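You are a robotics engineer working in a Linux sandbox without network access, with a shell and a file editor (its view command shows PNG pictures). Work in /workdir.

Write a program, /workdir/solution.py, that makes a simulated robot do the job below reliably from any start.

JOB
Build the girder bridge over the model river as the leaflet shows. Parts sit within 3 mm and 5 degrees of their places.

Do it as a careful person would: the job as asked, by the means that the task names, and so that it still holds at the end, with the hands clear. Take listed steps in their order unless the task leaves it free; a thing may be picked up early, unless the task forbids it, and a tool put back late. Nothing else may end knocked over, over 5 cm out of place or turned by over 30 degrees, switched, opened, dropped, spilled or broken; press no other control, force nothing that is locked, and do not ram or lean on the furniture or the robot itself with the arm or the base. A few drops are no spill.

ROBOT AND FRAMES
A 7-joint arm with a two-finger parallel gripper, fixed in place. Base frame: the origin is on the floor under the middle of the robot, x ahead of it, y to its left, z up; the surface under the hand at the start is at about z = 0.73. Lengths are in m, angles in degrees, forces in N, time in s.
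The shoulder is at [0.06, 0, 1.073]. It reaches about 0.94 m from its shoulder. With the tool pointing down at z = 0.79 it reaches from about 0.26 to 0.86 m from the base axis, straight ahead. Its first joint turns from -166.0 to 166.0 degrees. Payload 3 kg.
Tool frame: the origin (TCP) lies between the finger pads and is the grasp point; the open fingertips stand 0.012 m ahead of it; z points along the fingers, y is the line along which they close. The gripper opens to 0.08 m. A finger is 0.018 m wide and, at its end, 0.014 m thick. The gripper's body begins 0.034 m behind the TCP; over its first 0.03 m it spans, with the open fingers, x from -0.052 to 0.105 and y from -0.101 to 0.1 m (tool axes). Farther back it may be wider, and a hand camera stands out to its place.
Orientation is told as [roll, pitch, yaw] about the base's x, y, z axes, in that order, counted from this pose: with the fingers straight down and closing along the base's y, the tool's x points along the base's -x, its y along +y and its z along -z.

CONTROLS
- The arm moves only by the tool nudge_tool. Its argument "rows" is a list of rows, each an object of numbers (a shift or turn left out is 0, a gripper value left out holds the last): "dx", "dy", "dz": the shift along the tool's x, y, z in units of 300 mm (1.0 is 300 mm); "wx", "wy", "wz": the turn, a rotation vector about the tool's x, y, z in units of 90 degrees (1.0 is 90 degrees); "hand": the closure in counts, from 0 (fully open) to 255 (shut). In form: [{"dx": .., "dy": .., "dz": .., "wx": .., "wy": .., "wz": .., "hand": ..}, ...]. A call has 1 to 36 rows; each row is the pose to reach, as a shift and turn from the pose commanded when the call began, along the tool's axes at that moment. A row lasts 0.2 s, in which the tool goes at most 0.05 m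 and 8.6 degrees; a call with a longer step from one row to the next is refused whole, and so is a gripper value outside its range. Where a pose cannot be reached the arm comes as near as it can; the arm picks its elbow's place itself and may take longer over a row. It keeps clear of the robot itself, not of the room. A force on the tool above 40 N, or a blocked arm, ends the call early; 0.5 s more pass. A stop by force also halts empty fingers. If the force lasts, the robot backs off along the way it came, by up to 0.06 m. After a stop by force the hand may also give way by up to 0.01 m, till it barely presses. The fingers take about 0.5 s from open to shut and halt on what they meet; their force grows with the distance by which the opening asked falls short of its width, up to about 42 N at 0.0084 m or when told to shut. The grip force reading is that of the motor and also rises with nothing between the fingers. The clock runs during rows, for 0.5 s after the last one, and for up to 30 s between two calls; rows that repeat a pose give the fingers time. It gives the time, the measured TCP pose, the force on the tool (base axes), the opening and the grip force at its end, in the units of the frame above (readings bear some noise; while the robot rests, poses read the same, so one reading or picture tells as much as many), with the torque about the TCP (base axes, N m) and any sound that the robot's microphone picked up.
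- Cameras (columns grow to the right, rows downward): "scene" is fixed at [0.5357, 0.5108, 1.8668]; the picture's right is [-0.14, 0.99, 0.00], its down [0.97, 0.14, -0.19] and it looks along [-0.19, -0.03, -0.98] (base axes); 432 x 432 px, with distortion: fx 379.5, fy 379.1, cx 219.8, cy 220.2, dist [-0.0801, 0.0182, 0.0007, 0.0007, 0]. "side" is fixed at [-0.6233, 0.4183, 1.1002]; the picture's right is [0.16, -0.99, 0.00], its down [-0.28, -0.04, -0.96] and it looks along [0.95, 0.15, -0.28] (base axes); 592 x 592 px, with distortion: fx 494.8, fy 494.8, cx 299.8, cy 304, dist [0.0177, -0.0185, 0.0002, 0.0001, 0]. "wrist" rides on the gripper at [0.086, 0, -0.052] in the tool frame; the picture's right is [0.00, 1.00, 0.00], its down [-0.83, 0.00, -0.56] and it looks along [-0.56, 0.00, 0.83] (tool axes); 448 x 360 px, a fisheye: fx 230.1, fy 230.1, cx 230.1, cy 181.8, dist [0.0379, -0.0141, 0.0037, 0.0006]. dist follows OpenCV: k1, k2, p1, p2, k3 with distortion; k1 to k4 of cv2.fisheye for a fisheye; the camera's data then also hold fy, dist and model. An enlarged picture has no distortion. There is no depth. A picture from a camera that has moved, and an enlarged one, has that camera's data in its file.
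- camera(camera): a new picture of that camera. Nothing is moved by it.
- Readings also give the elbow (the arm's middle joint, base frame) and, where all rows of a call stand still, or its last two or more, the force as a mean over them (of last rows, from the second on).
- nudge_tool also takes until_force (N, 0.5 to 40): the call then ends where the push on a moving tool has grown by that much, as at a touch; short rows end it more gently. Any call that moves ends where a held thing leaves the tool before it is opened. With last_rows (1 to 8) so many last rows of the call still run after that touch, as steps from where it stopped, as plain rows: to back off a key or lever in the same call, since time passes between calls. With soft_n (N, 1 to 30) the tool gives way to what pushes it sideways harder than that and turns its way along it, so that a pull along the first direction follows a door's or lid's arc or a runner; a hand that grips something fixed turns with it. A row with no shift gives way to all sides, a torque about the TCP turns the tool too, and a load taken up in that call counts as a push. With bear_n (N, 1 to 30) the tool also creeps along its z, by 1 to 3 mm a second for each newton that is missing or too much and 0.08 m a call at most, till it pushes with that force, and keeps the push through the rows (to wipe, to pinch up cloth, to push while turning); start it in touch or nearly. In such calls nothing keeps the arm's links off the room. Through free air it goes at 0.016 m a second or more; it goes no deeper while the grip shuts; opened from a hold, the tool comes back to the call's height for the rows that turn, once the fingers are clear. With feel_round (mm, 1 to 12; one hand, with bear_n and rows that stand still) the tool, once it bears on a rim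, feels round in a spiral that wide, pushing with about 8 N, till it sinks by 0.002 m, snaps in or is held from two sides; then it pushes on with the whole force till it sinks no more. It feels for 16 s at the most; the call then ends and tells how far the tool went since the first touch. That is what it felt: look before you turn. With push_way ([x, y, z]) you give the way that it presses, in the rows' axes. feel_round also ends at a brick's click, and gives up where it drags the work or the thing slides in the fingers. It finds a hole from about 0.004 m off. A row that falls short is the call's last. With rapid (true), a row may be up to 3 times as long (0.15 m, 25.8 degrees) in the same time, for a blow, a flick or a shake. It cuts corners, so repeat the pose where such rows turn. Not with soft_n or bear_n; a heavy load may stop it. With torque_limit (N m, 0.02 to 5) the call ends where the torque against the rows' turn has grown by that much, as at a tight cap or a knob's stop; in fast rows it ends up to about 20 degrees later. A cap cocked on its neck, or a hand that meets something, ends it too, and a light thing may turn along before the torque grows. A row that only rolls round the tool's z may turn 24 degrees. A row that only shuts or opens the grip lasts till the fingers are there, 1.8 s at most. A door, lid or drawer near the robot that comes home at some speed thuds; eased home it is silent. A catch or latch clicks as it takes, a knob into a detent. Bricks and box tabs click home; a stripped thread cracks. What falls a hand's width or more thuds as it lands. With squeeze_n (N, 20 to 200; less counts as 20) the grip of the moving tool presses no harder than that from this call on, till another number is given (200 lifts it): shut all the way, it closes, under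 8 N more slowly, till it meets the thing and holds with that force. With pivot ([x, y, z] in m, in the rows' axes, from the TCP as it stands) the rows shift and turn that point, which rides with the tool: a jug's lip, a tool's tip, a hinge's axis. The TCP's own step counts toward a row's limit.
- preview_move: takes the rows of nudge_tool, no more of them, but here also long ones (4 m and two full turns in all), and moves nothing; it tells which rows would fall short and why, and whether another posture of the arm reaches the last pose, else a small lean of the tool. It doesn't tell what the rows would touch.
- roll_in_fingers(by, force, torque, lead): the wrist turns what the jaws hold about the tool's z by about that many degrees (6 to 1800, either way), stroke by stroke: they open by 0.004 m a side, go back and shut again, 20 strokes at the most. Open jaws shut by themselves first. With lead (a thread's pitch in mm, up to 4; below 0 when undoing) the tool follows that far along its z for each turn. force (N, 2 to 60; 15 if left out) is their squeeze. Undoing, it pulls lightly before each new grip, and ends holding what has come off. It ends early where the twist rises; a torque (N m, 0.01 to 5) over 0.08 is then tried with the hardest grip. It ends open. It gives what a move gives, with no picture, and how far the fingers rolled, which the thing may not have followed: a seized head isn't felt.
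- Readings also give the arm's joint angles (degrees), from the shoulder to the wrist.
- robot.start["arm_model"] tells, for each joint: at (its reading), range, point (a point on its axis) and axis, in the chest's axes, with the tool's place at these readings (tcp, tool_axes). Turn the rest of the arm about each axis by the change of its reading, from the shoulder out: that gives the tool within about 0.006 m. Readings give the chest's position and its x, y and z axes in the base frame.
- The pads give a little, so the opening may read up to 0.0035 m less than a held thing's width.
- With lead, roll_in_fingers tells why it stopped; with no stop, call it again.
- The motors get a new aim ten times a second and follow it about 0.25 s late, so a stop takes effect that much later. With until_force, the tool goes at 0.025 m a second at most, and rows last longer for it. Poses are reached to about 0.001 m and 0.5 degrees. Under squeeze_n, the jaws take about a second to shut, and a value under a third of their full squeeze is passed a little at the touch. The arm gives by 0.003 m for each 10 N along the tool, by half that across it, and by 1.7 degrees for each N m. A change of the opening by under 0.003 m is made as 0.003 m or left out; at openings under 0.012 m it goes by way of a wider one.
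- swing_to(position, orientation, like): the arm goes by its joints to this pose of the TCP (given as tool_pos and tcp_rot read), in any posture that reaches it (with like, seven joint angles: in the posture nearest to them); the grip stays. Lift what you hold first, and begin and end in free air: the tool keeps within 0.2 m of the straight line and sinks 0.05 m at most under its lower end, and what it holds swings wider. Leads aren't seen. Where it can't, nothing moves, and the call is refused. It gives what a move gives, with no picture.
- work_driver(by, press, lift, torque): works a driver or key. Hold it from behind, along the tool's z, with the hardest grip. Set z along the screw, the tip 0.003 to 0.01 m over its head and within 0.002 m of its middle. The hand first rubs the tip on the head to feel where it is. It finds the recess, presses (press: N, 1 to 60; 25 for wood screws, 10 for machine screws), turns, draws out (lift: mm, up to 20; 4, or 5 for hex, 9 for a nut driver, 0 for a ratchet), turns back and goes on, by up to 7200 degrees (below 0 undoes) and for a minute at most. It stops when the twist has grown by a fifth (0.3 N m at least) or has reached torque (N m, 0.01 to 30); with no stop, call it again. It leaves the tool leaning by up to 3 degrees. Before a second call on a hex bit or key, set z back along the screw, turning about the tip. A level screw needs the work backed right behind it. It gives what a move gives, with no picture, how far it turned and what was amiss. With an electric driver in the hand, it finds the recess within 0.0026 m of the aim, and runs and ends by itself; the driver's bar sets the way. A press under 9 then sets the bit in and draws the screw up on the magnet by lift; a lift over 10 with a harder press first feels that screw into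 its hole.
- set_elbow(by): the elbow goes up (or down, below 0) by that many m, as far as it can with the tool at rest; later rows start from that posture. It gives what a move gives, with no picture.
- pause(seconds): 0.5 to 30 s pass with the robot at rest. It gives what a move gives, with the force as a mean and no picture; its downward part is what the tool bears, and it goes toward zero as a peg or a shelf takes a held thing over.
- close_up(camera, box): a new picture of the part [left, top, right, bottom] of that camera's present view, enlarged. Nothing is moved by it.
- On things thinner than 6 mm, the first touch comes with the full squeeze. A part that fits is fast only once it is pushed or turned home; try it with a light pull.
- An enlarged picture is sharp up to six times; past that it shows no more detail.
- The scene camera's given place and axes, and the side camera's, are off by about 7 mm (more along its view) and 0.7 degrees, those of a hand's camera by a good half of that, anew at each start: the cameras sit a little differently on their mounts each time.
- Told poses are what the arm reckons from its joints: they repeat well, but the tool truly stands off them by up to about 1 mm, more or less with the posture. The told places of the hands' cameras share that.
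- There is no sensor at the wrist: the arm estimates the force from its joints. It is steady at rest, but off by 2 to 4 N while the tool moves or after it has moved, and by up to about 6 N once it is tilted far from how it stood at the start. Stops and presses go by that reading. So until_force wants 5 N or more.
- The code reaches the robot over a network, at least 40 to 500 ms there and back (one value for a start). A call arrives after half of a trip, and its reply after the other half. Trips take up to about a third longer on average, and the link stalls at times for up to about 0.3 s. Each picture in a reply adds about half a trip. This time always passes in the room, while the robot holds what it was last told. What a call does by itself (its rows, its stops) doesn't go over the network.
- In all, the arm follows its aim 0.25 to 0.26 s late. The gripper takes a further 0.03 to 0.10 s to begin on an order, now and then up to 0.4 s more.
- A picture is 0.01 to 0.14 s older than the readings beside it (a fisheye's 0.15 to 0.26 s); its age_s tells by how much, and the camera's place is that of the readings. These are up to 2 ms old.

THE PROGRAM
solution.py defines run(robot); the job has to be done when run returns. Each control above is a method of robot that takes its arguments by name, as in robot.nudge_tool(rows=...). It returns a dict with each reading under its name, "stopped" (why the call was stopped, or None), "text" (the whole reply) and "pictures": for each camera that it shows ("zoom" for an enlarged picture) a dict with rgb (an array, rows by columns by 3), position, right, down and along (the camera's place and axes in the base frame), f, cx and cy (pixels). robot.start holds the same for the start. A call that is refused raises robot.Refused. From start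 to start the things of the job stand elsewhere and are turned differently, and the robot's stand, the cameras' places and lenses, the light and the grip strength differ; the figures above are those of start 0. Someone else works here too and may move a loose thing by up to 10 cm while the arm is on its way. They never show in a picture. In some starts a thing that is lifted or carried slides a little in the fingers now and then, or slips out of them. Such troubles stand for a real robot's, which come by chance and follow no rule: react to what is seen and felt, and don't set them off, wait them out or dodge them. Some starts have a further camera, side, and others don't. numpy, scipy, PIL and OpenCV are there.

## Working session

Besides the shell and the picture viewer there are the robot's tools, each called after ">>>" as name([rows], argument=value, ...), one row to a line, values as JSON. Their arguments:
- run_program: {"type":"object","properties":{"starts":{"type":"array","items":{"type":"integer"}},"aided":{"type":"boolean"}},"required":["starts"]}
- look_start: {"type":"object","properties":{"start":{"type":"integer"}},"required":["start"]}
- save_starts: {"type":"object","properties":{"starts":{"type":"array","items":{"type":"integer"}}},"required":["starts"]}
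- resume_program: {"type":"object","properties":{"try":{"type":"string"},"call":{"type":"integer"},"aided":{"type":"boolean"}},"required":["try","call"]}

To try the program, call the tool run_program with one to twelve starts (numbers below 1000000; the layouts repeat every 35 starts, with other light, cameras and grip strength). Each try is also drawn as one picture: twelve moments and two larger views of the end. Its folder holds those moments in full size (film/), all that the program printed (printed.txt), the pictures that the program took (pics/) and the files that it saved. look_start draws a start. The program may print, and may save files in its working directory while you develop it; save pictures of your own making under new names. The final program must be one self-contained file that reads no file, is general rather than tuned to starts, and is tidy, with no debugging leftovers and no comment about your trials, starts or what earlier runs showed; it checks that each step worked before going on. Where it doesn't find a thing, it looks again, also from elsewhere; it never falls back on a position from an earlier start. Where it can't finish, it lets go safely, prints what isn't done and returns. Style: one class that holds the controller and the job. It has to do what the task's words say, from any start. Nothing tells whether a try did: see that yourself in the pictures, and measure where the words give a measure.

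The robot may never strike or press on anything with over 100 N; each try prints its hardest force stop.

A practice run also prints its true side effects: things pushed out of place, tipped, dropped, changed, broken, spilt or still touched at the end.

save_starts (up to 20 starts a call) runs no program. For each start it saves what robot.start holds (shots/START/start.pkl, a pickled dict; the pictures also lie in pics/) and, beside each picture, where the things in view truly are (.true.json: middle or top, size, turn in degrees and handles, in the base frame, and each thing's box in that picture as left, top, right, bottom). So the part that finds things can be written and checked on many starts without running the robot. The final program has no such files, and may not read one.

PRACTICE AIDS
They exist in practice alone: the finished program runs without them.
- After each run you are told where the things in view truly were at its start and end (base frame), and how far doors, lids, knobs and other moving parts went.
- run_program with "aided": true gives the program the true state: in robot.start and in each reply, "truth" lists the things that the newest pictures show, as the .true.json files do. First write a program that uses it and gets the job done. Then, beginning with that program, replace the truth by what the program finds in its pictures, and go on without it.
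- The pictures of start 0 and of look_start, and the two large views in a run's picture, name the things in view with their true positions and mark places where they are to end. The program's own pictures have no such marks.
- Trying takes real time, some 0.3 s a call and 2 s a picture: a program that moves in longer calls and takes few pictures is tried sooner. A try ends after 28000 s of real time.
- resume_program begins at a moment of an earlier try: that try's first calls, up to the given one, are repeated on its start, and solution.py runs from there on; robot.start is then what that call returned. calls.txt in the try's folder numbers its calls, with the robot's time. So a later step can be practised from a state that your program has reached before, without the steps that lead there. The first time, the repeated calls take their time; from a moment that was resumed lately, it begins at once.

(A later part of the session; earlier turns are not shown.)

```bash
cd /workdir; cat src/d_plan.py; cat tmp/g1.py
```

```text
# ---------------------------------------------------------------- the hand and its room

TOOL_DOWN = np.diag([-1.0, 1.0, -1.0])
CAMERA = np.array([86.0, 0.0, -52.0])
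FINGERTIP, PAD_HALF = 12.0, 9.0
UPPER_ARM, FOREARM = 326.6, 392.8


@cache
def make_hand(opening, with_camera=True):
    """The hand in the tool's frame, with the clearance that each of its blocks should keep."""
    inner = opening / 2
    fingers = mirrored(block(PAD_HALF, (inner, inner + 14), (-6.5, FINGERTIP)),
                       block(10.5, (inner + 1, inner + 20), (-15, -6.5)),
                       block(10.5, (inner + 3, inner + 27), (-34, -15)))
    body = [block(21, 101, (-100, -34)), block((-54, -21), 30, (-86, -48))]
    if with_camera:
        body += [block((76, 113), 13, (-88, -52)), block((21, 80), 13, (-105, -70)),
                 block(50, 100, (-150, -100)), block(62, 62, (-270, -150))]
    hand = make_solid(fingers + body)
    hand.margins = np.array([0.7] * 2 + [2.0] * 4 + [7.0] * len(body))
    return hand


def boxes_of(things):
    """Centres, axes and half sizes of the blocks of (solid, pose) pairs."""
    return (np.vstack([apply(pose, (solid.lows + solid.highs) / 2) for solid, pose in things]),
            np.array([pose[:3, :3] for solid, pose in things for _ in solid.lows]),
            np.vstack([(solid.highs - solid.lows) / 2 for solid, _ in things]))


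def clearance(boxes, obstacles, enough=40.0):
    """For each box, its distance from the nearest obstacle (at least); negative where they overlap."""
    offsets = np.einsum('bki,abk->abi', obstacles[1], boxes[0][:, None] - obstacles[0])
    rough = np.linalg.norm(np.maximum(abs(offsets) - obstacles[2], 0), axis=2)
    a, b = np.nonzero(rough - np.linalg.norm(boxes[2], axis=1)[:, None] < enough)
    axes = np.einsum('nki,nkj->nij', obstacles[1][b], boxes[1][a])
    own = np.broadcast_to(np.eye(3), axes.shape)
    other = axes.transpose(0, 2, 1)
    crossed = np.cross(own[:, :, None], other[:, None]).reshape(-1, 9, 3)
    ways = np.concatenate([own, other, unit(crossed + 1e-6)], axis=1)
    apart = (abs(ways @ offsets[a, b, :, None]) - abs(ways) @ obstacles[2][b, :, None]
             - abs(ways @ axes) @ boxes[2][a, :, None]).max((1, 2), initial=-np.inf)
    nearest = np.full(len(boxes[0]), enough)
    np.minimum.at(nearest, a, apart)
    return nearest


def room(hand, tools, obstacles):
    """How much more than its margins the hand keeps from the obstacles at these poses."""
    spare = clearance(boxes_of([(hand, tool) for tool in tools]), obstacles)
    return (spare.reshape(len(tools), -1) - hand.margins).min()


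def overlap(first, second):
    return -clearance(boxes_of([first]), boxes_of([second])).min()


def twist_of(tools):
    """The wrist's twist against the arm, for one tool pose or many."""
    axes = (tools[..., :3, :3] @ TOOL_DOWN).T
    yaw = heading((axes[0, 0] + axes[1, 1], axes[0, 1] - axes[1, 0]))
    return wrap(heading((tools[..., :3, 3] - SHOULDER).T) - yaw + 45).T - 45


def posture(tool):
    """Splits a tool pose into its place, the wrist's twist and the tool's lean, as seen from the shoulder."""
    bearing, twist = heading(tool[:3, 3] - SHOULDER), twist_of(tool)
    lean = turn(Z, -bearing) @ tool @ frame(axes=TOOL_DOWN) @ turn(Z, twist)
    return np.r_[tool[:3, 3], twist, step_of(lean)[3:]]


def tool_at(values):
    """The inverse of posture()."""
    toward = frame(values[:3]) @ turn(Z, heading(values[:3] - SHOULDER))
    return toward @ turn(values[4:]) @ turn(Z, -values[3]) @ frame(axes=TOOL_DOWN)


def strain(tools):
    """A cost for nearing the limits of the arm, or for bending the wrist so far back that it may flip over."""
    way = tools[..., :3, 2]
    flange = tools[..., :3, 3] - 207 * way - SHOULDER
    side = unit(np.cross(Z, flange))
    wrist = flange - 88 * unit(np.cross(way, side))
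    stretch, radius = np.linalg.norm(wrist, axis=-1), np.linalg.norm(flange[..., :2], axis=-1)
    corner = np.arccos(np.minimum((stretch ** 2 + FOREARM ** 2 - UPPER_ARM ** 2) / (2 * stretch * FOREARM), 1))
    slope = np.arctan2(way[..., 2], (way * np.cross(side, Z)).sum(-1))
    sideways = np.arcsin(abs((way * side).sum(-1)))
    bend = np.degrees(np.arcsin(wrist[..., 2] / stretch) - corner - slope - 0.4 * sideways) - 12
    twist = abs(twist_of(tools) + 45)
    cost = np.maximum([(stretch - 685) / 12, (280 - radius) / 40, (twist - 110) / 25, -bend / 5], 0).sum(0)
    beyond = (stretch > 710) | (radius < 170) | (twist > 150) | (bend < -25) | (way[..., 2] > -0.45)
    return np.where(beyond, np.inf, cost)


def tool_by_joints(model, joints):
    """The tool's pose at these joint angles."""
    pose = shift(z=SHOULDER[2])
    for point, axis, angle in zip(model['point'], model['axis'], np.subtract(joints, model['at'])):
        pivot = frame(np.multiply(point, 1000))
        pose = pose @ pivot @ turn(axis, angle) @ inv(pivot)
    return pose @ frame(np.multiply(model['tcp'], 1000), Rotation.from_matrix(model['tool_axes']).as_matrix().T)


def blend(start, end, most_shift=45.0, most_turn=8.0, late=0):
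    """Poses from one tool pose to another. The wrist turns the way its joint allows, late (1) or early (-1)."""
    first, last = posture(start), posture(end)
    count = 1
    while True:
        poses = [tool_at(first + (last - first) * np.repeat([share, share - late * share * (1 - share)], (3, 4)))
                 for share in np.linspace(0, 1, count + 1)]
        excess = np.max([np.divide(gap(a, b), (most_shift, most_turn)) for a, b in zip(poses, poses[1:])])
        if excess <= 1:
            return poses[1:]
        count = max(count + 1, int(count * excess))


def rows_of(start, poses):
    """The poses as rows for the arm, with turns that run on past a half turn."""
    rows, last = [], np.zeros(3)
    for pose in poses:
        place, vector = np.split(step_of(inv(start) @ pose), 2)
        last = min(vector, vector - 360 * unit(vector), key=lambda option: np.linalg.norm(option - last))
        rows.append(dict(zip(('dx', 'dy', 'dz', 'wx', 'wy', 'wz'), np.r_[place / 300, last / 90].tolist())))
    return rows


def raised(tool, height):
    """The tool pose that much higher, with the pads staying in their planes."""
    way = Z - tool[2, 1] * tool[:3, 1]
    return frame(way * height / way[2]) @ tool


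def backed(tool, distance):
    """The tool pose drawn back along the fingers."""
    return tool @ shift(z=-distance)


def roll_of(pose):
    """How far a part is rolled about its length from standing upright."""
    return heading(pose[2, [2, 1]])


def grip_depth(shape, x, roll):
    """The height of the flanks of a rolled part at this point of its length, and how far down the pads may go."""
    points = shape.vertices[(shape.lows[:, 0] < x + PAD_HALF) & (shape.highs[:, 0] > x - PAD_HALF)].reshape(-1, 3)
    _, spans, heights = apply(turn(X, roll), points).T
    flanks = heights[spans < spans.min() + 0.6], heights[spans > spans.max() - 0.6]
    if roll % 90:
        return min(flank.max() for flank in flanks), 9
    both = np.concatenate(flanks)
    return both.max(), 6.4 if shape is TRACK and roll == 0 else min(np.ptp(both) - 1.5, 20)


def pad_contact(points):
    """Where the pads meet a part, given its edge points in the tool's frame, and whether they meet it broadly."""
    between, near = (points[(abs(points[:, 0]) < PAD_HALF + play) & (points[:, 2] < FINGERTIP + play)]
                     for play in (-0.9, 2))
    if len(between) < 4:
        return 0, 0, False
    low, high = between[:, 1].min(), between[:, 1].max()
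    patches = [np.ptp(between[abs(between[:, 1] - side) < 0.6], axis=0).max() for side in (low, high)]
    return low, high, min(patches) > 5.7 and np.ptp(near[:, 1]) < high - low + 1.1


def grasps(shape, roll):
    """Ways to grip a part that is rolled by this much: their costs, widths and tool poses in its frame.

    At a multiple of 90 degrees the pads lie on its faces; otherwise they pinch two of its edges.
    """
    closing, up = turn(X, roll)[1:3, :3]
    pitches = (0, 10, -10, 20, -20, *range(30, 61, 5), *range(-60, -29, 5))
    cants = [(cant, turn(X, cant)) for cant in ((0,) if roll % 90 else (0, 5, -5, 10, -10))]
    half, options = shape.high[0], []
    for way, offset in product((1, -1), [x for x in range(-98, 99, 14) if abs(x) <= half - PAD_HALF]):
        along = np.cross(way * closing, -up)
        axes = frame(axes=np.array([along, way * closing, -up]).T)
        top, depth = grip_depth(shape, offset * along[0], roll)
        for pitch, short in product(pitches, np.arange(0, min(depth - 2.9, 8), 2.5)):
            lean = turn(Y, pitch)
            drop = FINGERTIP * lean[2, 2] + PAD_HALF * abs(lean[2, 0])
            pose = frame(offset * along + up * (top - depth + short + drop)) @ axes @ lean
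            low, high, sure = pad_contact(apply(inv(pose), shape.points))
            cost = (abs(offset) / 35 + max(pitch, -1.4 * pitch) / (2 * min(depth, 15)) + 6 * short / depth
                    + 4 * (not sure))
            # The camera has to see the held part well, and of a plain railing also the face of its end.
            cost += max(35 + offset - half, 0) / 8
            if shape is RAILING and roll == 0:
                eye = abs(apply(pose, CAMERA)) - shape.high
                cost += max(27 - heading(eye[[2, 0]]), 0) / 3 + abs(pitch) / 20
            pose = pose @ shift(y=(low + high) / 2)
            options += [(cost + abs(cant) / 4, round(high - low, 1), pose @ tilt) for cant, tilt in cants]
    return [np.array(column) for column in zip(*[option for option in options if 3 < option[1] < 72])]


import sys; sys.path.insert(0,'/workdir/dev')
from offline import *
for sh in KINDS:
  for roll in (0,90,180,30):
    t0=time.time(); c,w,p=grasps(sh,roll); k=np.argsort(c)[:1]
    print(sh.name,roll,len(c),f'{time.time()-t0:.2f}s',[(round(float(c[i]),2),float(w[i]),ps(p[i])) for i in k], sorted(set(w.tolist())))
```

```bash
cd /workdir; sed -n 1,370p src/e_main.py
```

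```text
# ---------------------------------------------------------------- the job

def across(x, z):
    return shift(x, 0, z) @ turn(Z, 90)


# The leaflet's steps: each part with its place on the base and the depth to which it engages.
STEPS = [Record(shape=shape, place=place, depth=depth) for shape, places, depth in (
    (PIER, [across(x, 15) for x in (-85, 85)], 9),
    (CAP, [across(x, 61) for x in (-85, 85)], 9),
    (GIRDER, [shift(0, y, 65) for y in (-30, 30)], 13),
    (BEAM, [across(x, 90) for x in (-96, 96, -32, 32)], 13),
    (TRACK, [shift(0, 0, 99)], 11),
    (RAILING, [shift(0, y, 100) for y in (-45, 45)], 10)) for place in places]
KINDS = (PIER, CAP, GIRDER, BEAM, TRACK, RAILING)
HALF_TURNS = (np.eye(4), turn(Z, 180))
HOLDERS = {GIRDER.name: shift(0, 116, 8), RAILING.name: shift(0, 74, 9)}

# Parts of the wrist camera's view.
WIDE, MIDDLE, NEAR = [30, 10, 430, 300], [110, 10, 350, 250], [70, 10, 390, 290]
# Doubts: shifts along and turns about three axes.
ON_TABLE = (20, 20, 0.5, 0.1, 0.1, 10)
LYING = (10, 10, 3, 4, 4, 10)
UNMOVED = (1.5, 1.5, 1, 0.7, 0.7, 0.7)

SAFE_LEVEL = TABLE + 75
TOPS = TABLE + np.array([0.4, 8.4, 15.4])
TOUCH = 7.0
MOST_TROUBLES = 14

# Ways for a part to lie: its roll, its pitch and the height of its lowest point over the table.
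EVERYDAY_RESTS = [(0, 0, 6), (90, 0, 4), (12, 0, 1), (0, 12, 1)]
FALLEN_RESTS = [*product(range(0, 181, 30), (0, 15, -15, 40, -40), (2, 15)), (0, 90, 6), (0, 70, 4), (90, 70, 4)]
PERCHED_RESTS = [*product(range(0, 181, 45), (0, 15, -15), range(30, 121, 15)),
                 *product(range(0, 181, 45), (35, -35, 60, -60), (15, 35, 60))]


def board_under(girder):
    """The board that holds a girder along its far side."""
    options = [levelled(girder) @ half @ shift(y=-116) for half in HALF_TURNS]
    return min(options, key=lambda pose: np.linalg.norm(pose[:3, 3] - SHOULDER))


def settled(shape, pose):
    """The pose of a part made level on the top that it seems to rest on, or None if it doesn't."""
    up = np.round(pose[2, :3])
    height = apply(pose, shape.middle)[2] - abs(up) @ (shape.high - shape.middle)
    level = min(TOPS, key=lambda top: abs(top - height))
    if abs(level - height) > 3.5 or unit(up) @ pose[2, :3] < np.cos(np.radians(3.5)) or abs(up).sum() != 1:
        return None
    middle = frame(apply(pose, shape.middle))
    return middle @ shift(z=level - height) @ turn(np.degrees(np.cross(pose[:3, :3] @ up, Z))) @ inv(middle) @ pose


def squared(pose, grasp):
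    """A part's pose in the tool's frame once the jaws have squared and centred it."""
    pose = turn(np.degrees(np.cross(pose[:3, :3] @ np.round(grasp[:3, 1]), Y))) @ pose
    return shift(y=-apply(pose, grasp[:3, 3])[1]) @ pose


class BridgeBuilder:
    """Moves the arm, keeps track of where everything is, and builds the bridge."""

    def __init__(self, robot):
        self.robot = robot
        self.offset = np.eye(4)
        self.note(robot.start)
        self.camera_on_hand = inv(self.tool) @ camera_of(robot.start['pictures']['wrist'])
        self.mount = np.eye(4)
        self.base = None
        self.boards, self.room_things = [], [(TABLE_TOP, shift(z=TABLE))]
        self.loose, self.built, self.pending = [], [], list(STEPS)
        self.held = None
        self.focus = self.tool
        self.failed_grasps = []

    # ------------------------------------------------------------ what is known

    def note(self, reply):
        axes = Rotation.from_euler('xyz', reply['tcp_rot'], degrees=True).as_matrix() @ TOOL_DOWN
        self.tool = frame(np.multiply(reply['tool_pos'], 1000), axes) @ self.offset
        self.opening = reply['width'] * 1000
        self.joints = np.array(reply['joint angles'])
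        return reply

    def bridge(self):
        if self.base is None:
            return []
        return [(BASE, self.base)] + [(step.shape, self.base @ step.place) for step in self.built]

    def fixtures(self):
        return self.bridge() + [(BOARD, pose) for pose in self.boards]

    def things(self, but=None):
        """Everything on the table, as (shape, pose) pairs."""
        return self.fixtures() + [(part.shape, part.pose) for part in without(self.loose, but)]

    def obstacles(self, but=None):
        return boxes_of(self.things(but) + self.room_things)

    def missing(self, shape, score=0.0):
        """How many parts of a kind are still needed, and not found with at least this score."""
        return (sum(step.shape is shape for step in self.pending)
                - sum(part.shape is shape and part.score >= score for part in self.loose))

    def missing_kinds(self):
        return [shape for shape in KINDS if self.missing(shape, 0.48) > 0]

    def holders(self, shape):
        return [board @ HOLDERS[shape.name] for board in self.boards if shape.name in HOLDERS]

    def seats(self, shape):
        """The places where a part of this kind reaches into a holder or into the bridge."""
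        return self.holders(shape) + [self.base @ step.place for step in self.pending if step.shape is shape]

    def load(self, tool):
        return [(self.held.shape, tool @ self.held.pose)] if self.held else []

    # ------------------------------------------------------------ moving

    def follow(self, poses, opening=None, **options):
        """Moves the tool through the poses; gives the reason if it was stopped."""
        stopped = None
        while poses and not stopped:
            rows, poses = rows_of(self.tool, poses[:24]), poses[24:]
            if opening is not None:
                rows[0]['hand'] = float(np.clip(255 * (1 - opening / 80), 0, 255))
            stopped = self.note(self.robot.nudge_tool(rows=rows, **options))['stopped']
            if poses and np.any(np.greater(gap(self.tool, poses[0]), (49, 8.5))):
                poses = blend(self.tool, poses[0]) + poses[1:]
        if self.held and (self.opening < 2.5 or 'left the tool' in (stopped or '')):
            name, self.held, self.focus = self.held.shape.name, None, self.tool
            raise RuntimeError(f'the {name} has slipped from the fingers')
        return stopped

    def go(self, poses, opening=None):
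        """A move through free air, which has to arrive."""
        stopped = self.follow(poses + poses[-1:], opening)
        if abs(self.joints[2]) > 30 and not stopped and not strain(self.tool):
            self.note(self.robot.set_elbow(by=0.1))
        if not stopped and 3 < gap(self.tool, poses[-1])[0] < 30:
            stopped = self.follow(blend(self.tool, poses[-1], 15, 4) + poses[-1:])
        distance, angle = gap(self.tool, poses[-1])
        if stopped or distance > 5 or angle > 3:
            raise RuntimeError(stopped or 'the arm fell short of its aim')

    def feel_to(self, tool):
        """A slow move that ends at a touch; gives the height that was left to go."""
        self.follow(blend(self.tool, tool, 10, 2), until_force=TOUCH)
        return self.tool[2, 3] - tool[2, 3]

    def lowest(self, tool):
        """The height of the lowest point of the hand and of what it holds."""
        centres, axes, halves = boxes_of([(make_hand(self.opening), tool)] + self.load(tool))
        return (centres[:, 2] - (abs(axes[:, 2]) * halves).sum(1)).min()

    def above(self, tool, level=SAFE_LEVEL):
        """The tool pose raised until nothing of the hand or its load is below the level."""
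        return raised(tool, max(level - self.lowest(tool), 0))

    def headroom(self, tool, hand, obstacles):
        """How much the tool has to be raised to pass over the things, and what room it lacks even then."""
        margin = 12 + self.held.shape.high[0] / 10 if self.held else 0
        least = max((TABLE + 22 + margin if self.held else SAFE_LEVEL) - self.lowest(tool), 0)
        options = []
        for height in least + np.arange(0, 260, 8):
            pose = raised(tool, height)
            spare = room(hand, [pose], obstacles) - (8 if self.held else 15)
            if self.held:
                spare = min(spare, clearance(boxes_of(self.load(pose)), obstacles).min() - margin)
            options.append((height, max(-spare, 0)))
            if spare >= 0:
                break
        return min(options, key=lambda option: option[0] / 40 + option[1])

    def untangle(self):
        """Turns a wrist that has flipped over back again, high above the table."""
        self.follow(blend(self.tool, self.above(self.tool, TABLE + 170), 20))
        for share in (0.8, 0):
            roll, twist = share * self.joints[4], share * (self.joints[6] + 45) - 45
            goal = np.array([heading(self.base[:3, 3] - SHOULDER), -30, 0, 150, roll, 45, twist])
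            steps = np.linspace(self.joints, goal, int(abs(goal - self.joints).sum() / 6) + 2)
            self.follow([tool_by_joints(self.robot.start['arm_model'], joints) for joints in steps])

    def travel(self, goal, opening=None):
        """Goes to a pose, or as little above it as the things allow, on a low way that clears them."""
        if abs(self.joints[4]) > 115:
            self.untangle()
        obstacles, hand = self.obstacles(), make_hand(round(max(self.opening, opening or 0)))
        routes = []
        for late in (0, 1, -1):
            poses = [self.tool] + blend(self.tool, goal, 32, 7.5, late)
            heights, lacks = np.array([self.headroom(pose, hand, obstacles) for pose in poses]).T
            routes.append((lacks.max() + lacks.mean(), poses, heights))
            if lacks.max() < 2:
                break
        _, poses, heights = min(routes, key=lambda route: route[0])
        rank = np.arange(len(poses))
        ramps = heights - 25 * np.maximum(abs(rank - rank[:, None]) - 1, 0)
        corners = [raised(pose, height) for pose, height in zip(poses, ramps.max(1))]
        corners = [self.tool, corners[0], *corners, raised(goal, heights[-1])]
        self.go([pose for start, end in zip(corners, corners[1:]) for pose in blend(start, end)], opening)

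    def reachable(self, tools):
        """Asks the arm whether it could pass through these poses in turn."""
        poses = [pose for start, end in zip([self.tool] + tools, tools) for pose in blend(start, end, 400, 60)]
        return not self.robot.preview_move(rows=rows_of(self.tool, poses)).get('would fall short')

    # ------------------------------------------------------------ looking

    def photograph(self, box):
        view = make_view(self.robot.close_up(camera='wrist', box=box)['pictures']['zoom'], self.mount)
        reading, self.tool = self.tool @ inv(self.offset), view.told @ inv(self.camera_on_hand)
        self.offset = inv(reading) @ self.tool
        view.hand = [(make_hand(self.opening, with_camera=False), self.tool)]
        return view

    def magnify(self, point):
        """A much enlarged picture of a point, from where the hand is."""
        lens, ray = self.robot.start['pictures']['wrist'], unit(apply(inv(self.tool @ self.camera_on_hand), point))
        pixel = (lens['cx'], lens['cy']) + lens['f'] * np.arccos(ray[2]) * unit(ray[:2])
        middle = np.clip(pixel, 65, np.subtract(lens['rgb'].shape[1::-1], 65)).astype(int)
        return self.photograph([*(middle - 65).tolist(), *(middle + 65).tolist()])

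    def look(self, target, distance, twist=0, lean=0, apart=0):
        """Pictures a point from above: by choice with this twist and lean, and this far from the last viewpoint."""
        obstacles, options = self.obstacles(), []
        for turned, leaned in product((0, 30, -30, 60, -60, 100, -100, 140, -140, 180), (0, 12, -12, 24, -24, 36, 48)):
            axes = (tool_at(np.r_[target, twist + turned, 0, 0, 0]) @ turn(Y, 21 - lean - leaned))[:3, :3]
            tool = frame(target - axes @ (CAMERA + distance * unit(np.array([-0.385, 0, 1]))), axes)
            cramped = max(20 - room(make_hand(80), [tool], obstacles), 0) + max(SAFE_LEVEL - self.lowest(tool), 0)
            alike = max(apart - np.linalg.norm(apply(tool, CAMERA) - apply(self.tool, CAMERA)), 0)
            options.append((strain(tool) + cramped + alike / 15 + abs(turned) / 100 + abs(leaned) / 12, tool))
        for cost, tool in sorted(options, key=lambda option: option[0])[:8]:
            if cost < 25 and self.reachable([tool]):
                self.travel(tool, 80)
                return self.photograph(MIDDLE)
        raise RuntimeError('the camera cannot be brought to look there')

    def look_twice(self, point, distance=400):
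        target = np.r_[point[:2], TABLE]
        return [self.look(target, distance, lean=22), self.look(target, distance, apart=0.35 * distance)]

    def look_aside(self, tool, opening=None):
        """A close picture of the place of a grasp, from an angle that shows the flank of the part."""
        obstacles, hand = self.obstacles(), make_hand(80)
        options = []
        for roll, pitch in product((28, -28), (0, 12, -12, 24, -24)):
            pose = self.above(backed(tool @ turn(Y, pitch) @ turn(X, roll), 85))
            options.append((strain(pose) + abs(pitch) / 20 - room(hand, [pose], obstacles) / 10, pose))
        self.travel(min(options, key=lambda option: option[0])[1], opening)
        return self.photograph(NEAR)

    def look_closely(self, tool, opening=None):
        """Two close pictures of the place of a grasp: from the side, then along the fingers."""
        aside = self.look_aside(tool, opening)
        self.travel(self.above(backed(tool, 55)))
        return [aside, self.photograph(NEAR)]

    def overlook(self, point, farthest):
        """A wide picture from high up, taken on the way from the shoulder to a point."""
        toward = (point - SHOULDER) * (1, 1, 0)
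        spot = SHOULDER + unit(toward) * min(max(np.linalg.norm(toward) - 20, 400), farthest)
        self.travel(self.above(tool_at(np.r_[spot, 0, 0, 8, 0]), TABLE + 330), 80)
        return self.photograph(WIDE)

    def glances(self, view):
        """A picture, and then as many more to the left and the right as are asked for."""
        ahead = self.tool[:3, 3] - SHOULDER
        yield view
        for angle in (0, 30, -30, 60, -60):
            yield self.overlook(SHOULDER + apply(turn(Z, angle), ahead), 450)

    def find_base(self, first):
        for view in self.glances(first):
            for found in detect([view], BASE, [shift(z=TABLE)], self.tool[:3, 3], 700, 5, doubt=(20, 20, 8, 1, 1, 10)):
                if found.score > (0.2 if self.built else 0.4):
                    halves = [levelled(found.pose) @ half for half in HALF_TURNS]
                    return min(halves, key=lambda pose: gap(pose, self.tool if self.base is None else self.base)[1])
        raise RuntimeError('the base is nowhere to be seen')

    def find_leaflet(self, view):
        """The leaflet, which leans away from the robot, or None."""
        for found in detect([view], LEAFLET, [shift(z=TABLE) @ LEAFLET_LEAN], self.tool[:3, 3], 800, 8,
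                            doubt=(30, 30, 15, 0.5, 0.5, 10)):
            if found.score > 0.3 and found.pose[:2, 1] @ (found.pose[:3, 3] - SHOULDER)[:2] > 0:
                return levelled(found.pose) @ LEAFLET_LEAN
        return None

    def find_boards(self, first):
        """Finds the two boards by the girders that stand along their far sides."""
        for view in self.glances(first):
            for girder in detect([view], GIRDER, [shift(z=TABLE + 8)], self.base[:3, 3], 600, 4, 6, LYING):
                board = board_under(girder.pose)
                if girder.score > 0.15 and all(gap(board, pose)[0] > 250 for pose in self.boards + [self.base]):
                    self.boards.append(board)
            if len(self.boards) >= 2:
                break
        self.boards = sorted(self.boards[:2], key=lambda pose: -heading(pose[:3, 3] - SHOULDER))

    def survey(self):
        """Finds the base, the leaflet, the boards, the wall and the parts."""
        size = len(self.robot.start['pictures']['scene']['rgb'])
        scene = make_view(self.robot.close_up(camera='scene', box=[0, 0, size, size])['pictures']['zoom'])
        leaflet = self.find_leaflet(scene)
        self.base = self.find_base(scene)
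        overview = self.overlook(self.base[:3, 3], 600)
        self.base = self.find_base(overview)
        leaflet = self.find_leaflet(overview) if leaflet is None else leaflet
        if leaflet is not None:
            self.room_things.append((LEAFLET, fit(LEAFLET, leaflet, [overview], (15, 15, 1, 0.5, 0.5, 1.5), 15).pose))
        self.calibrate(overview)
        self.find_boards(overview)
        surveyed = [self.survey_board(index) for index in range(len(self.boards))]
        kinds = self.missing_kinds()
        for views, centre in surveyed:
            self.take_stock(views, centre, 260, kinds, EVERYDAY_RESTS)

    def calibrate(self, overview):
        """Learns how the camera truly sits on the hand, from views of the base with the wrist turned."""
        views = [overview]
        for twist, lean in ((50, 15), (-45, -10), (-135, 20)):
            views.append(self.look(apply(self.base, BASE.middle), 250, twist, lean))
            for view in views:
                view.camera = view.told @ self.mount
            result = fit(BASE, levelled(self.base), views, ON_TABLE, 8, mount_doubt=(4, 4, 6, 0.5, 0.5, 0.5))
            self.base, self.mount = result.pose, result.mount
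        if result.match < 0.3:
            raise RuntimeError('the base looks different from view to view')

    def survey_board(self, index):
        """Measures a board, what stands in its holders and the wall beside it; gives the pictures and their centre."""
        board = self.boards[index]
        centre = apply(board, np.array([0, -30, 0]))
        views = self.look_twice(centre)
        for girder in detect(views, GIRDER, [shift(z=TABLE + 8)], apply(board, 116 * Y), 50, count=1)[:1]:
            board = board_under(girder.pose)
        board = self.boards[index] = fit(BOARD, board, views, (1, 1, 0.3, 0.1, 0.1, 0.3), 1.5).pose
        wall = find_wall(self.photograph(WIDE), board, np.sign(board[:3, 0] @ (board[:3, 3] - self.base[:3, 3])))
        if wall is not None:
            self.room_things.append((WALL, wall))
        self.take_stock(views, centre, 260)
        return views, centre

    def take_stock(self, views, centre, reach, kinds=(), rests=()):
        """Brings the list of loose parts up to date with pictures of the things around a centre."""
        fixtures, found = self.fixtures(), []
        for part in self.loose:
            again = best_fit(part.shape, [part.pose], views, UNMOVED, others=fixtures)
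            found.append(again if np.linalg.norm(part.pose[:2, 3] - centre[:2]) < reach and again.count > 60 else part)
        for shape, holder in [(shape, holder) for shape in KINDS for holder in self.holders(shape)]:
            part = best_fit(shape, [holder], views, UNMOVED, others=fixtures)
            if part.score > 0.2 and part.count > 150:
                part.score, part.merit = part.score + 0.3, part.merit + 0.05
                found.append(part)
        for shape in kinds:
            poses = [resting(shape, roll, pitch, TABLE + height) for roll, pitch, height in rests]
            found += detect(views, shape, poses, centre, reach, others=fixtures)
        for step in self.pending[:2] if kinds else []:
            starts = [self.base @ step.place @ shift(x, 0, 3) for x in (0, 9, -9, 18, -18)]
            found.append(best_fit(step.shape, starts, views, LYING, (2, 5), others=fixtures))
        self.loose = []
        for part in sorted(found, key=lambda part: -part.merit):
            contact = clearance(boxes_of([(part.shape, part.pose)]), self.obstacles()).min()
            sunk = any(gap(part.pose, seat)[0] < 10 for seat in self.seats(part.shape))
            if part.score > 0.26 and self.missing(part.shape) > 0 and (sunk or -4.5 < contact < 5) and all(
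                    gap(part.pose, other.pose)[0] > 8 for other in self.loose if other.shape is part.shape):
                self.loose.append(part)

    def search(self, shape):
```

```bash
cd /workdir; sed -n 371,720p src/e_main.py
```

```text
        """Looks for a part that is missing: where the hand last worked, then all over the table."""
        toward = self.base[:3, 3] - SHOULDER
        spots = [pose[:3, 3] for pose in [self.focus, *self.boards, self.base]]
        for spot in spots + [SHOULDER + apply(turn(Z, angle), toward) for angle in (25, -25, 55, -55)]:
            self.rescan(spot, 200)
            if any(part.shape is shape for part in self.loose):
                return
        raise RuntimeError(f'no {shape.name} is to be seen')

    def rescan(self, spot, reach):
        """Looks again at the things around a spot, where parts may have come to lie in any way."""
        views = self.look_twice(spot, 340)
        at_bridge = np.linalg.norm(spot[:2] - self.base[:2, 3]) < 240
        if at_bridge:
            self.inspect(views)
        self.take_stock(views, spot, reach)
        for rests in (EVERYDAY_RESTS, FALLEN_RESTS, PERCHED_RESTS)[:3 if at_bridge else 2]:
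            self.take_stock(views, spot, reach, self.missing_kinds(), rests)

    def check_base(self, views):
        """Measures where the base stands, by all that is built on it."""
        whole = assembly([(BASE, np.eye(4))] + [(step.shape, step.place) for step in self.built])
        starts = [(0, 0, 0, 1.5), (0, 0, 0, 4), (2.5, 0, 0, 2), (-2.5, 0, 0, 2), (0, 2.5, 0, 2), (0, -2.5, 0, 2),
                  (0, 0, 1, 2), (0, 0, -1, 2)]
        result = max((fit(whole, levelled(self.base) @ shift(x, y) @ turn(Z, angle), views, ON_TABLE, spread,
                          others=self.load(self.tool)) for x, y, angle, spread in starts), key=lambda one: one.match)
        if result.match > 0.3:
            self.base = result.pose
        return result.match > 0.3

    def misfit(self, step, views):
        """How far a part is from the place of this step, as a share of what is allowed; nan if the place isn't seen."""
        expected = self.base @ step.place
        others = [thing for thing in self.bridge() if gap(thing[1], expected)[0] > 1]
        slips = [(0, 0, 0), (0, 4, 0), (0, 4, 2.5), (0, 4, -2.5)] + [(x, 2, 0) for x in (6, -6, 12, -12, 18, -18)]
        starts = [expected @ shift(x, 0, z) @ turn(Y, pitch) for x, z, pitch in slips]
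        result = best_fit(step.shape, starts, views, (2, 2, 2, 2, 2, 2), axes=expected, others=others)
        if result.count < 60:
            return np.nan
        if result.match < (0.3 if result.colour > 0.3 else 0.5):
            return np.inf
        errors = apply(result.pose, step.shape.vertices) - apply(expected, step.shape.vertices)
        return max(np.linalg.norm(errors, axis=2).max() / 4.2, np.linalg.norm(errors.mean((0, 1))) / 2.8)

    def judge(self, step, views):
        """The misfit of a step's part. Where it seems only a little amiss, a close look decides."""
        misfit = self.misfit(step, views)
        if 1 < misfit < 2.5:
            tools = [self.base @ step.place @ half @ frame(Z * step.shape.high, TOOL_DOWN) for half in HALF_TURNS]
            views = self.look_closely(min(tools, key=lambda tool: strain(tool) + gap(tool, self.tool)[1] / 90))
            self.check_base(views)
            misfit = self.misfit(step, views)
        return misfit

    def inspect(self, views):
        """Checks the base and the parts that nothing covers; those that don't sit right are to be built in again."""
        if not self.check_base(views):
            self.base = self.find_base(self.overlook(self.base[:3, 3], 600))
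            self.check_base(views)
        uppermost = max(self.built, key=lambda step: step.place[2, 3], default=None)
        for step in self.built:
            if (step.shape is uppermost.shape or step.shape is TRACK) and self.judge(step, views) > 1:
                self.built = without(self.built, step)
        self.pending = [step for step in STEPS if all(step is not done for done in self.built)]
        if self.pending and self.judge(self.pending[0], views) < 1:
            self.built.append(self.pending.pop(0))

    # ------------------------------------------------------------ planning

    def plans(self, part, goals, options, extras=0):
        """Grasps, out of these options, that take a part from where it lies to one of the goals; the best first."""
        if not goals or not options:
            return []
        around, elsewhere = self.obstacles(), self.obstacles(part)
        grasp_costs, widths, poses = options
        picks, drops = part.pose @ poses, np.array(goals)[:, None] @ poses
        turning = abs(twist_of(picks) - twist_of(self.tool)) + abs(twist_of(picks) - twist_of(drops))
        tried = sum(abs(picks - tool)[:, :3].dot([40, 40, 40, 1]).sum(1) < 20 for tool in self.failed_grasps)
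        at_pick, at_drop = (np.maximum(strain(tools), strain(backed(tools, 55))) for tools in (picks, drops))
        costs = grasp_costs + 3 * tried + at_pick + at_drop + turning / 600 + np.reshape(extras, (-1, 1))
        slack = shift(z=1.3 if part.shape is TRACK else 0)

        @cache
        def fingers_room(k):
            return max((min(room(make_hand(widths[k] + 2 * side), [picks[k], backed(picks[k], 30)], around), 0) - loss,
                        widths[k] + 2 * side) for side, loss in ((7, 0), (3.5, 0.3)) if widths[k] + 2 * side <= 80)

        plans, limit, tries = [], 25, 0
        for index in np.argsort(costs, axis=None):
            goal, k = divmod(index, len(poses))
            if costs[goal, k] > limit or tries > 800:
                break
            spare, opening = fingers_room(k)
            if spare > -3:
                drop, tries = slack @ drops[goal, k], tries + 1
                tight = min(room(make_hand(widths[k] + 6), [drop, backed(drop, 30)], elsewhere), 0)
                if tight > -3:
                    plans.append(Record(cost=costs[goal, k] - spare - tight, part=part, goal=goals[goal], step=None,
                                        rough=False, grasp=poses[k], width=widths[k], opening=opening))
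                    limit = min(limit, plans[-1].cost + 0.7)
        return sorted(plans, key=lambda plan: plan.cost)

    def berths(self, part, attitudes):
        """Free places on the boards where a part can be put down with one of these rolls and pitches."""
        shape, obstacles, places = part.shape, self.obstacles(part), []
        if shape.name in HOLDERS and attitudes == [(0, 0)]:
            poses = [holder @ half for holder in self.holders(shape) for half in HALF_TURNS]
            return [pose for pose in poses if all(gap(pose, other.pose)[0] > 20 for other in self.loose)]
        post = make_solid([block(25, 25, (11, 100))])
        spots = [board @ shift(x, y) for board in self.boards for x in (-70, 0, 70) for y in (-100, -50, 0)]
        spots.sort(key=lambda spot: gap(spot, part.pose)[0] / 20 + np.linalg.norm(spot[:3, 3] - SHOULDER) / 10
                   - clearance(boxes_of([(post, spot)]), obstacles, 80).min())
        for attitude in attitudes:
            rest = resting(shape, *attitude, 8.4)
            poses = [spot @ turn(Z, angle) @ rest for spot in spots for angle in range(0, 360, 45)]
            places += [pose for pose in poses
                       if clearance(boxes_of([(shape, shift(z=12) @ pose)]), obstacles).min() > 11][:16]
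        return places

    def plans_by_berth(self, part, goals, roll):
        """Grasps that put a part down where it can be taken to a goal: upright, or on its end if it has fallen."""
        berths = self.berths(part, [(0, 90), (0, -90)] if roll else [(0, 0)])
        lying, upright, onward = part.pose, grasps(part.shape, 0), []
        for part.pose in berths:
            onward.append(min((plan.cost for plan in self.plans(part, goals, upright)), default=np.inf))
        part.pose = lying
        return self.plans(part, berths, grasps(part.shape, roll), np.add(onward, 3))

    def plans_to_clear(self, part):
        """Grasps that merely take a part to a free place, as it lies."""
        roll, plans = roll_of(part.pose), []
        berths = self.berths(part, [(roll, 0)])
        for angle in range(int(round(roll / 15)) * 15 - 30, int(round(roll / 15)) * 15 + 31, 15):
            plans += self.plans(part, berths, grasps(part.shape, angle), 10 + abs(angle - roll) / 15)
        for plan in plans:
            plan.rough = True
        return plans

    def plan_for(self, part, step):
        """The next transfer of a part on its way into the bridge, or None."""
        goals = [self.base @ step.place @ half for half in HALF_TURNS]
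        roll = 0 if abs(part.pose[2, 0]) > 0.9 else 90 * round(roll_of(part.pose) / 90)
        plans = [] if roll else self.plans(part, goals, grasps(part.shape, 0))
        for plan in plans:
            plan.step = step
        if all(plan.cost > 8 for plan in plans):
            plans += self.plans_by_berth(part, goals, roll)
        if all(plan.cost > 18 for plan in plans):
            plans += self.plans_to_clear(part)
        for plan in sorted(plans, key=lambda plan: plan.cost + 8 * plan.rough)[:10]:
            pick, drop = part.pose @ plan.grasp, plan.goal @ plan.grasp
            if self.reachable([backed(pick, 55), pick, raised(pick, 100), raised(drop, 50), drop, backed(drop, 55)]):
                return plan
        return None

    # ------------------------------------------------------------ handling

    def locate(self, part, views):
        """Corrects a loose part's pose from close pictures; tells whether it is still there."""
        shape, others = part.shape, self.things(part)
        steps = [(0, 0), (0, 3), (0, -3)] + [(x, 0) for x in (4.5, -4.5, 9, -9, 18, -18)]
        best = best_fit(shape, [part.pose @ shift(*step) for step in steps], views, LYING, others=others)
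        if best.count < 100 or best.match < (0.35 if best.colour > 0.3 else 0.55):
            return False
        part.pose, level = best.pose, settled(shape, best.pose)
        if level is not None:
            result = fit(shape, level, views, (5, 5, 0.3, 0.1, 0.1, 5), 1.5, others=others)
            if result.support > 0.9 * best.support:
                part.pose = result.pose
        return True

    def approach(self, step):
        """Brings the open hand over a part for this step; gives the plan for it."""
        parts = sorted((part for part in self.loose if part.shape is step.shape),
                       key=lambda part: gap(part.pose, self.base @ step.place)[0] / 2000 - part.pose[2, 2])
        for part in parts:
            self.focus = part.pose
            for _ in range(4):
                plan, expected = self.plan_for(part, step), part.pose
                if plan is None:
                    break
                if not self.locate(part, self.look_closely(expected @ plan.grasp, plan.opening)):
                    self.failed_grasps.append(expected @ plan.grasp)
                    raise RuntimeError(f'the {part.shape.name} is not where it was')
                if max(gap(expected, part.pose)) < 4:
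                    return plan
        raise RuntimeError(f'there is no way to grip the {step.shape.name}')

    def pick(self, plan):
        part = plan.part
        tool = part.pose @ plan.grasp
        self.go(blend(self.tool, backed(tool, 45)))
        self.failed_grasps.append(tool)
        if self.feel_to(tool) > 2.5:
            raise RuntimeError(f'the fingers met something beside the {part.shape.name}')
        self.follow([self.tool] * 2, 0, squeeze_n=40)
        if self.opening < 2.5 or not (plan.rough or -4 < self.opening - plan.width < 2.5):
            raise RuntimeError(f'the fingers did not close on the {part.shape.name}')
        self.failed_grasps.pop()
        self.loose, pose = without(self.loose, part), inv(self.tool) @ part.pose
        self.held = Record(shape=part.shape, pose=pose if plan.rough else squared(pose, plan.grasp), rough=plan.rough,
                           grip=plan.grasp[:3, 3], origin=part.pose)
        self.go(blend(self.tool, raised(self.tool, 22), 8))

    def check_hold(self, view):
        """Measures how the held part sits in the fingers, where it may have slid; tells whether it could."""
        held = self.held
        if held.shape is RAILING and abs(held.pose[1, 1]) > 0.99:
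            # From above, a railing's bars show only how it lies sideways; a slide shows on the face of its end.
            pose = fit(RAILING, self.tool @ held.pose, [view], (0.01, 1, 0.01, 0.4, 0.01, 0.4), 1.2, self.tool).pose
            hold, near_end = inv(self.tool) @ pose, RAILING.middle + X * RAILING.high * np.sign(held.pose[0, 0])
            view = self.magnify(apply(pose, near_end))
            best = fit_held(RAILING_ENDS, hold, self.tool, [view])
        else:
            best = fit_held(held.shape, held.pose, self.tool, [view])
        if best.match < 0.42:
            return False
        # The jaws centre what they hold, which shows where their middle truly is.
        aside = shift(y=apply(inv(self.tool) @ best.pose, held.grip)[1] * (abs(held.pose[1, 1]) > 0.99))
        self.tool, self.offset = self.tool @ aside, self.offset @ aside
        self.camera_on_hand = inv(aside) @ self.camera_on_hand
        held.pose = inv(self.tool) @ best.pose
        return True

    def let_go(self):
        """Opens the fingers as wide as there is room for, and draws them back."""
        obstacles, self.held, away = self.obstacles(), None, backed(self.tool, 55)
        openings = [min(round(self.opening) + play, 80) for play in (7, 12, 20)]
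        opening = max(openings, key=lambda width: min(room(make_hand(width), [self.tool], obstacles), 0) + width / 50)
        self.follow([self.tool] * 2, opening)
        self.go(blend(self.tool, away, 14))

    def build_in(self, step, goal):
        """Lowers the held part into its place, lets go, and checks that it sits right."""
        place, self.focus = inv(self.base) @ goal, goal

        def aim(height):
            return shift(z=height) @ self.base @ place @ inv(self.held.pose)

        def measure():
            view = self.photograph(NEAR)
            if not self.check_hold(view):
                raise RuntimeError(f'the {step.shape.name} cannot be made out in the fingers')
            return self.check_base([view])

        def seated(left):
            if left < 1.5:
                return True
            measure()
            distance, angle = gap(self.tool @ self.held.pose, self.base @ place)
            return distance < 3.6 and angle < 1.5

        self.travel(aim(step.depth + 10))
        if not measure():
            raise RuntimeError('the base is not where it was')
        for _ in range(4):
            for _ in range(3):
                self.feel_to(aim(step.depth + 4))
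                measure()
                distance, angle = gap(self.tool, aim(step.depth + 4))
                if distance < 1.5 and angle < 0.7:
                    break
            self.follow([aim(step.depth + 2)] * 2)
            if seated(self.feel_to(aim(0.6))):
                break
            self.go(blend(self.tool, shift(z=step.depth + 2) @ self.tool, 8))
        else:
            raise RuntimeError(f'the {step.shape.name} does not go home')
        tool = self.tool
        self.let_go()
        self.built.append(self.pending.pop(0))
        views = [self.photograph(NEAR), self.look_aside(tool)]
        if not (self.check_base(views) and self.judge(step, views) < 1):
            raise RuntimeError(f'the {step.shape.name} does not seem to sit right')

    def set_down(self, goal):
        """Puts the held part down on a board: by sight as far as it shows, then by touch."""
        self.focus = goal
        self.travel(goal @ inv(self.held.pose))
        seen = not self.held.rough and self.check_hold(self.photograph(NEAR))
        tool = goal @ inv(self.held.pose)
        self.feel_to(shift(z=18) @ tool)
        self.feel_to(shift(z=-2 if seen else -12) @ tool)
        part = Record(shape=self.held.shape, pose=self.tool @ self.held.pose, score=0.5, merit=0.1)
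        self.let_go()
        self.loose.append(part)
        return seen

    def free_hand(self):
        """Puts down what the hand holds, opens it and takes it up, clear of everything."""
        if self.held:
            self.follow(blend(self.tool, raised(self.tool, 15), 8))
            part = Record(shape=self.held.shape, pose=self.tool @ self.held.pose)
            berths = self.berths(part, [(90 * round(roll_of(part.pose) / 90), 0)])
            plans = self.plans(part, berths, [np.zeros(1), [self.opening], inv(self.held.pose)[None]])
            self.set_down(plans[0].goal if plans else self.held.origin)
        elif self.opening > 2.5:
            self.follow([self.tool] * 2, self.opening + 7)
        self.follow(blend(self.tool, self.above(self.tool, TABLE + 170), 20))
        if strain(self.tool) > 1:
            self.follow(blend(self.tool, frame(0.2 * (SHOULDER - self.tool[:3, 3])) @ self.tool))

    def recover(self):
        """After a mishap: frees the hand and looks at the place where it happened."""
        spot, holding = self.focus[:3, 3], self.held is not None
        self.free_hand()
        if holding:
            self.rescan(self.focus[:3, 3], 200)
        self.rescan(spot, 200)

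    def advance(self):
        """Takes the next part one transfer nearer to its place."""
        step = self.pending[0]
        if not any(part.shape is step.shape for part in self.loose):
            return self.search(step.shape)
        plan = self.approach(step)
        self.pick(plan)
        if plan.step:
            self.build_in(step, plan.goal)
        elif not self.set_down(plan.goal):
            self.rescan(plan.goal[:3, 3], 200)
        if not self.pending:
            self.inspect(self.look_twice(self.base[:3, 3], 340))

    def build(self):
        action, troubles = self.advance, 0
        for _ in range(6 * len(STEPS)):
            try:
                action()
                action = self.advance
            except (RuntimeError, self.robot.Refused) as trouble:
                action, troubles = self.recover, troubles + 1
                print(f'Trouble: {trouble}.')
            if troubles > MOST_TROUBLES or (not self.pending and action == self.advance):
                break

    def run(self):
        for stage in (lambda: (self.survey(), self.build()), self.free_hand):
            try:
                stage()
            except (RuntimeError, self.robot.Refused) as trouble:
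                print(f'Stopped: {trouble}.')
        print('Not built in: ' + ', '.join(step.shape.name for step in self.pending) if self.pending
              else 'The bridge is built.')


def run(robot):
    BridgeBuilder(robot).run()
```

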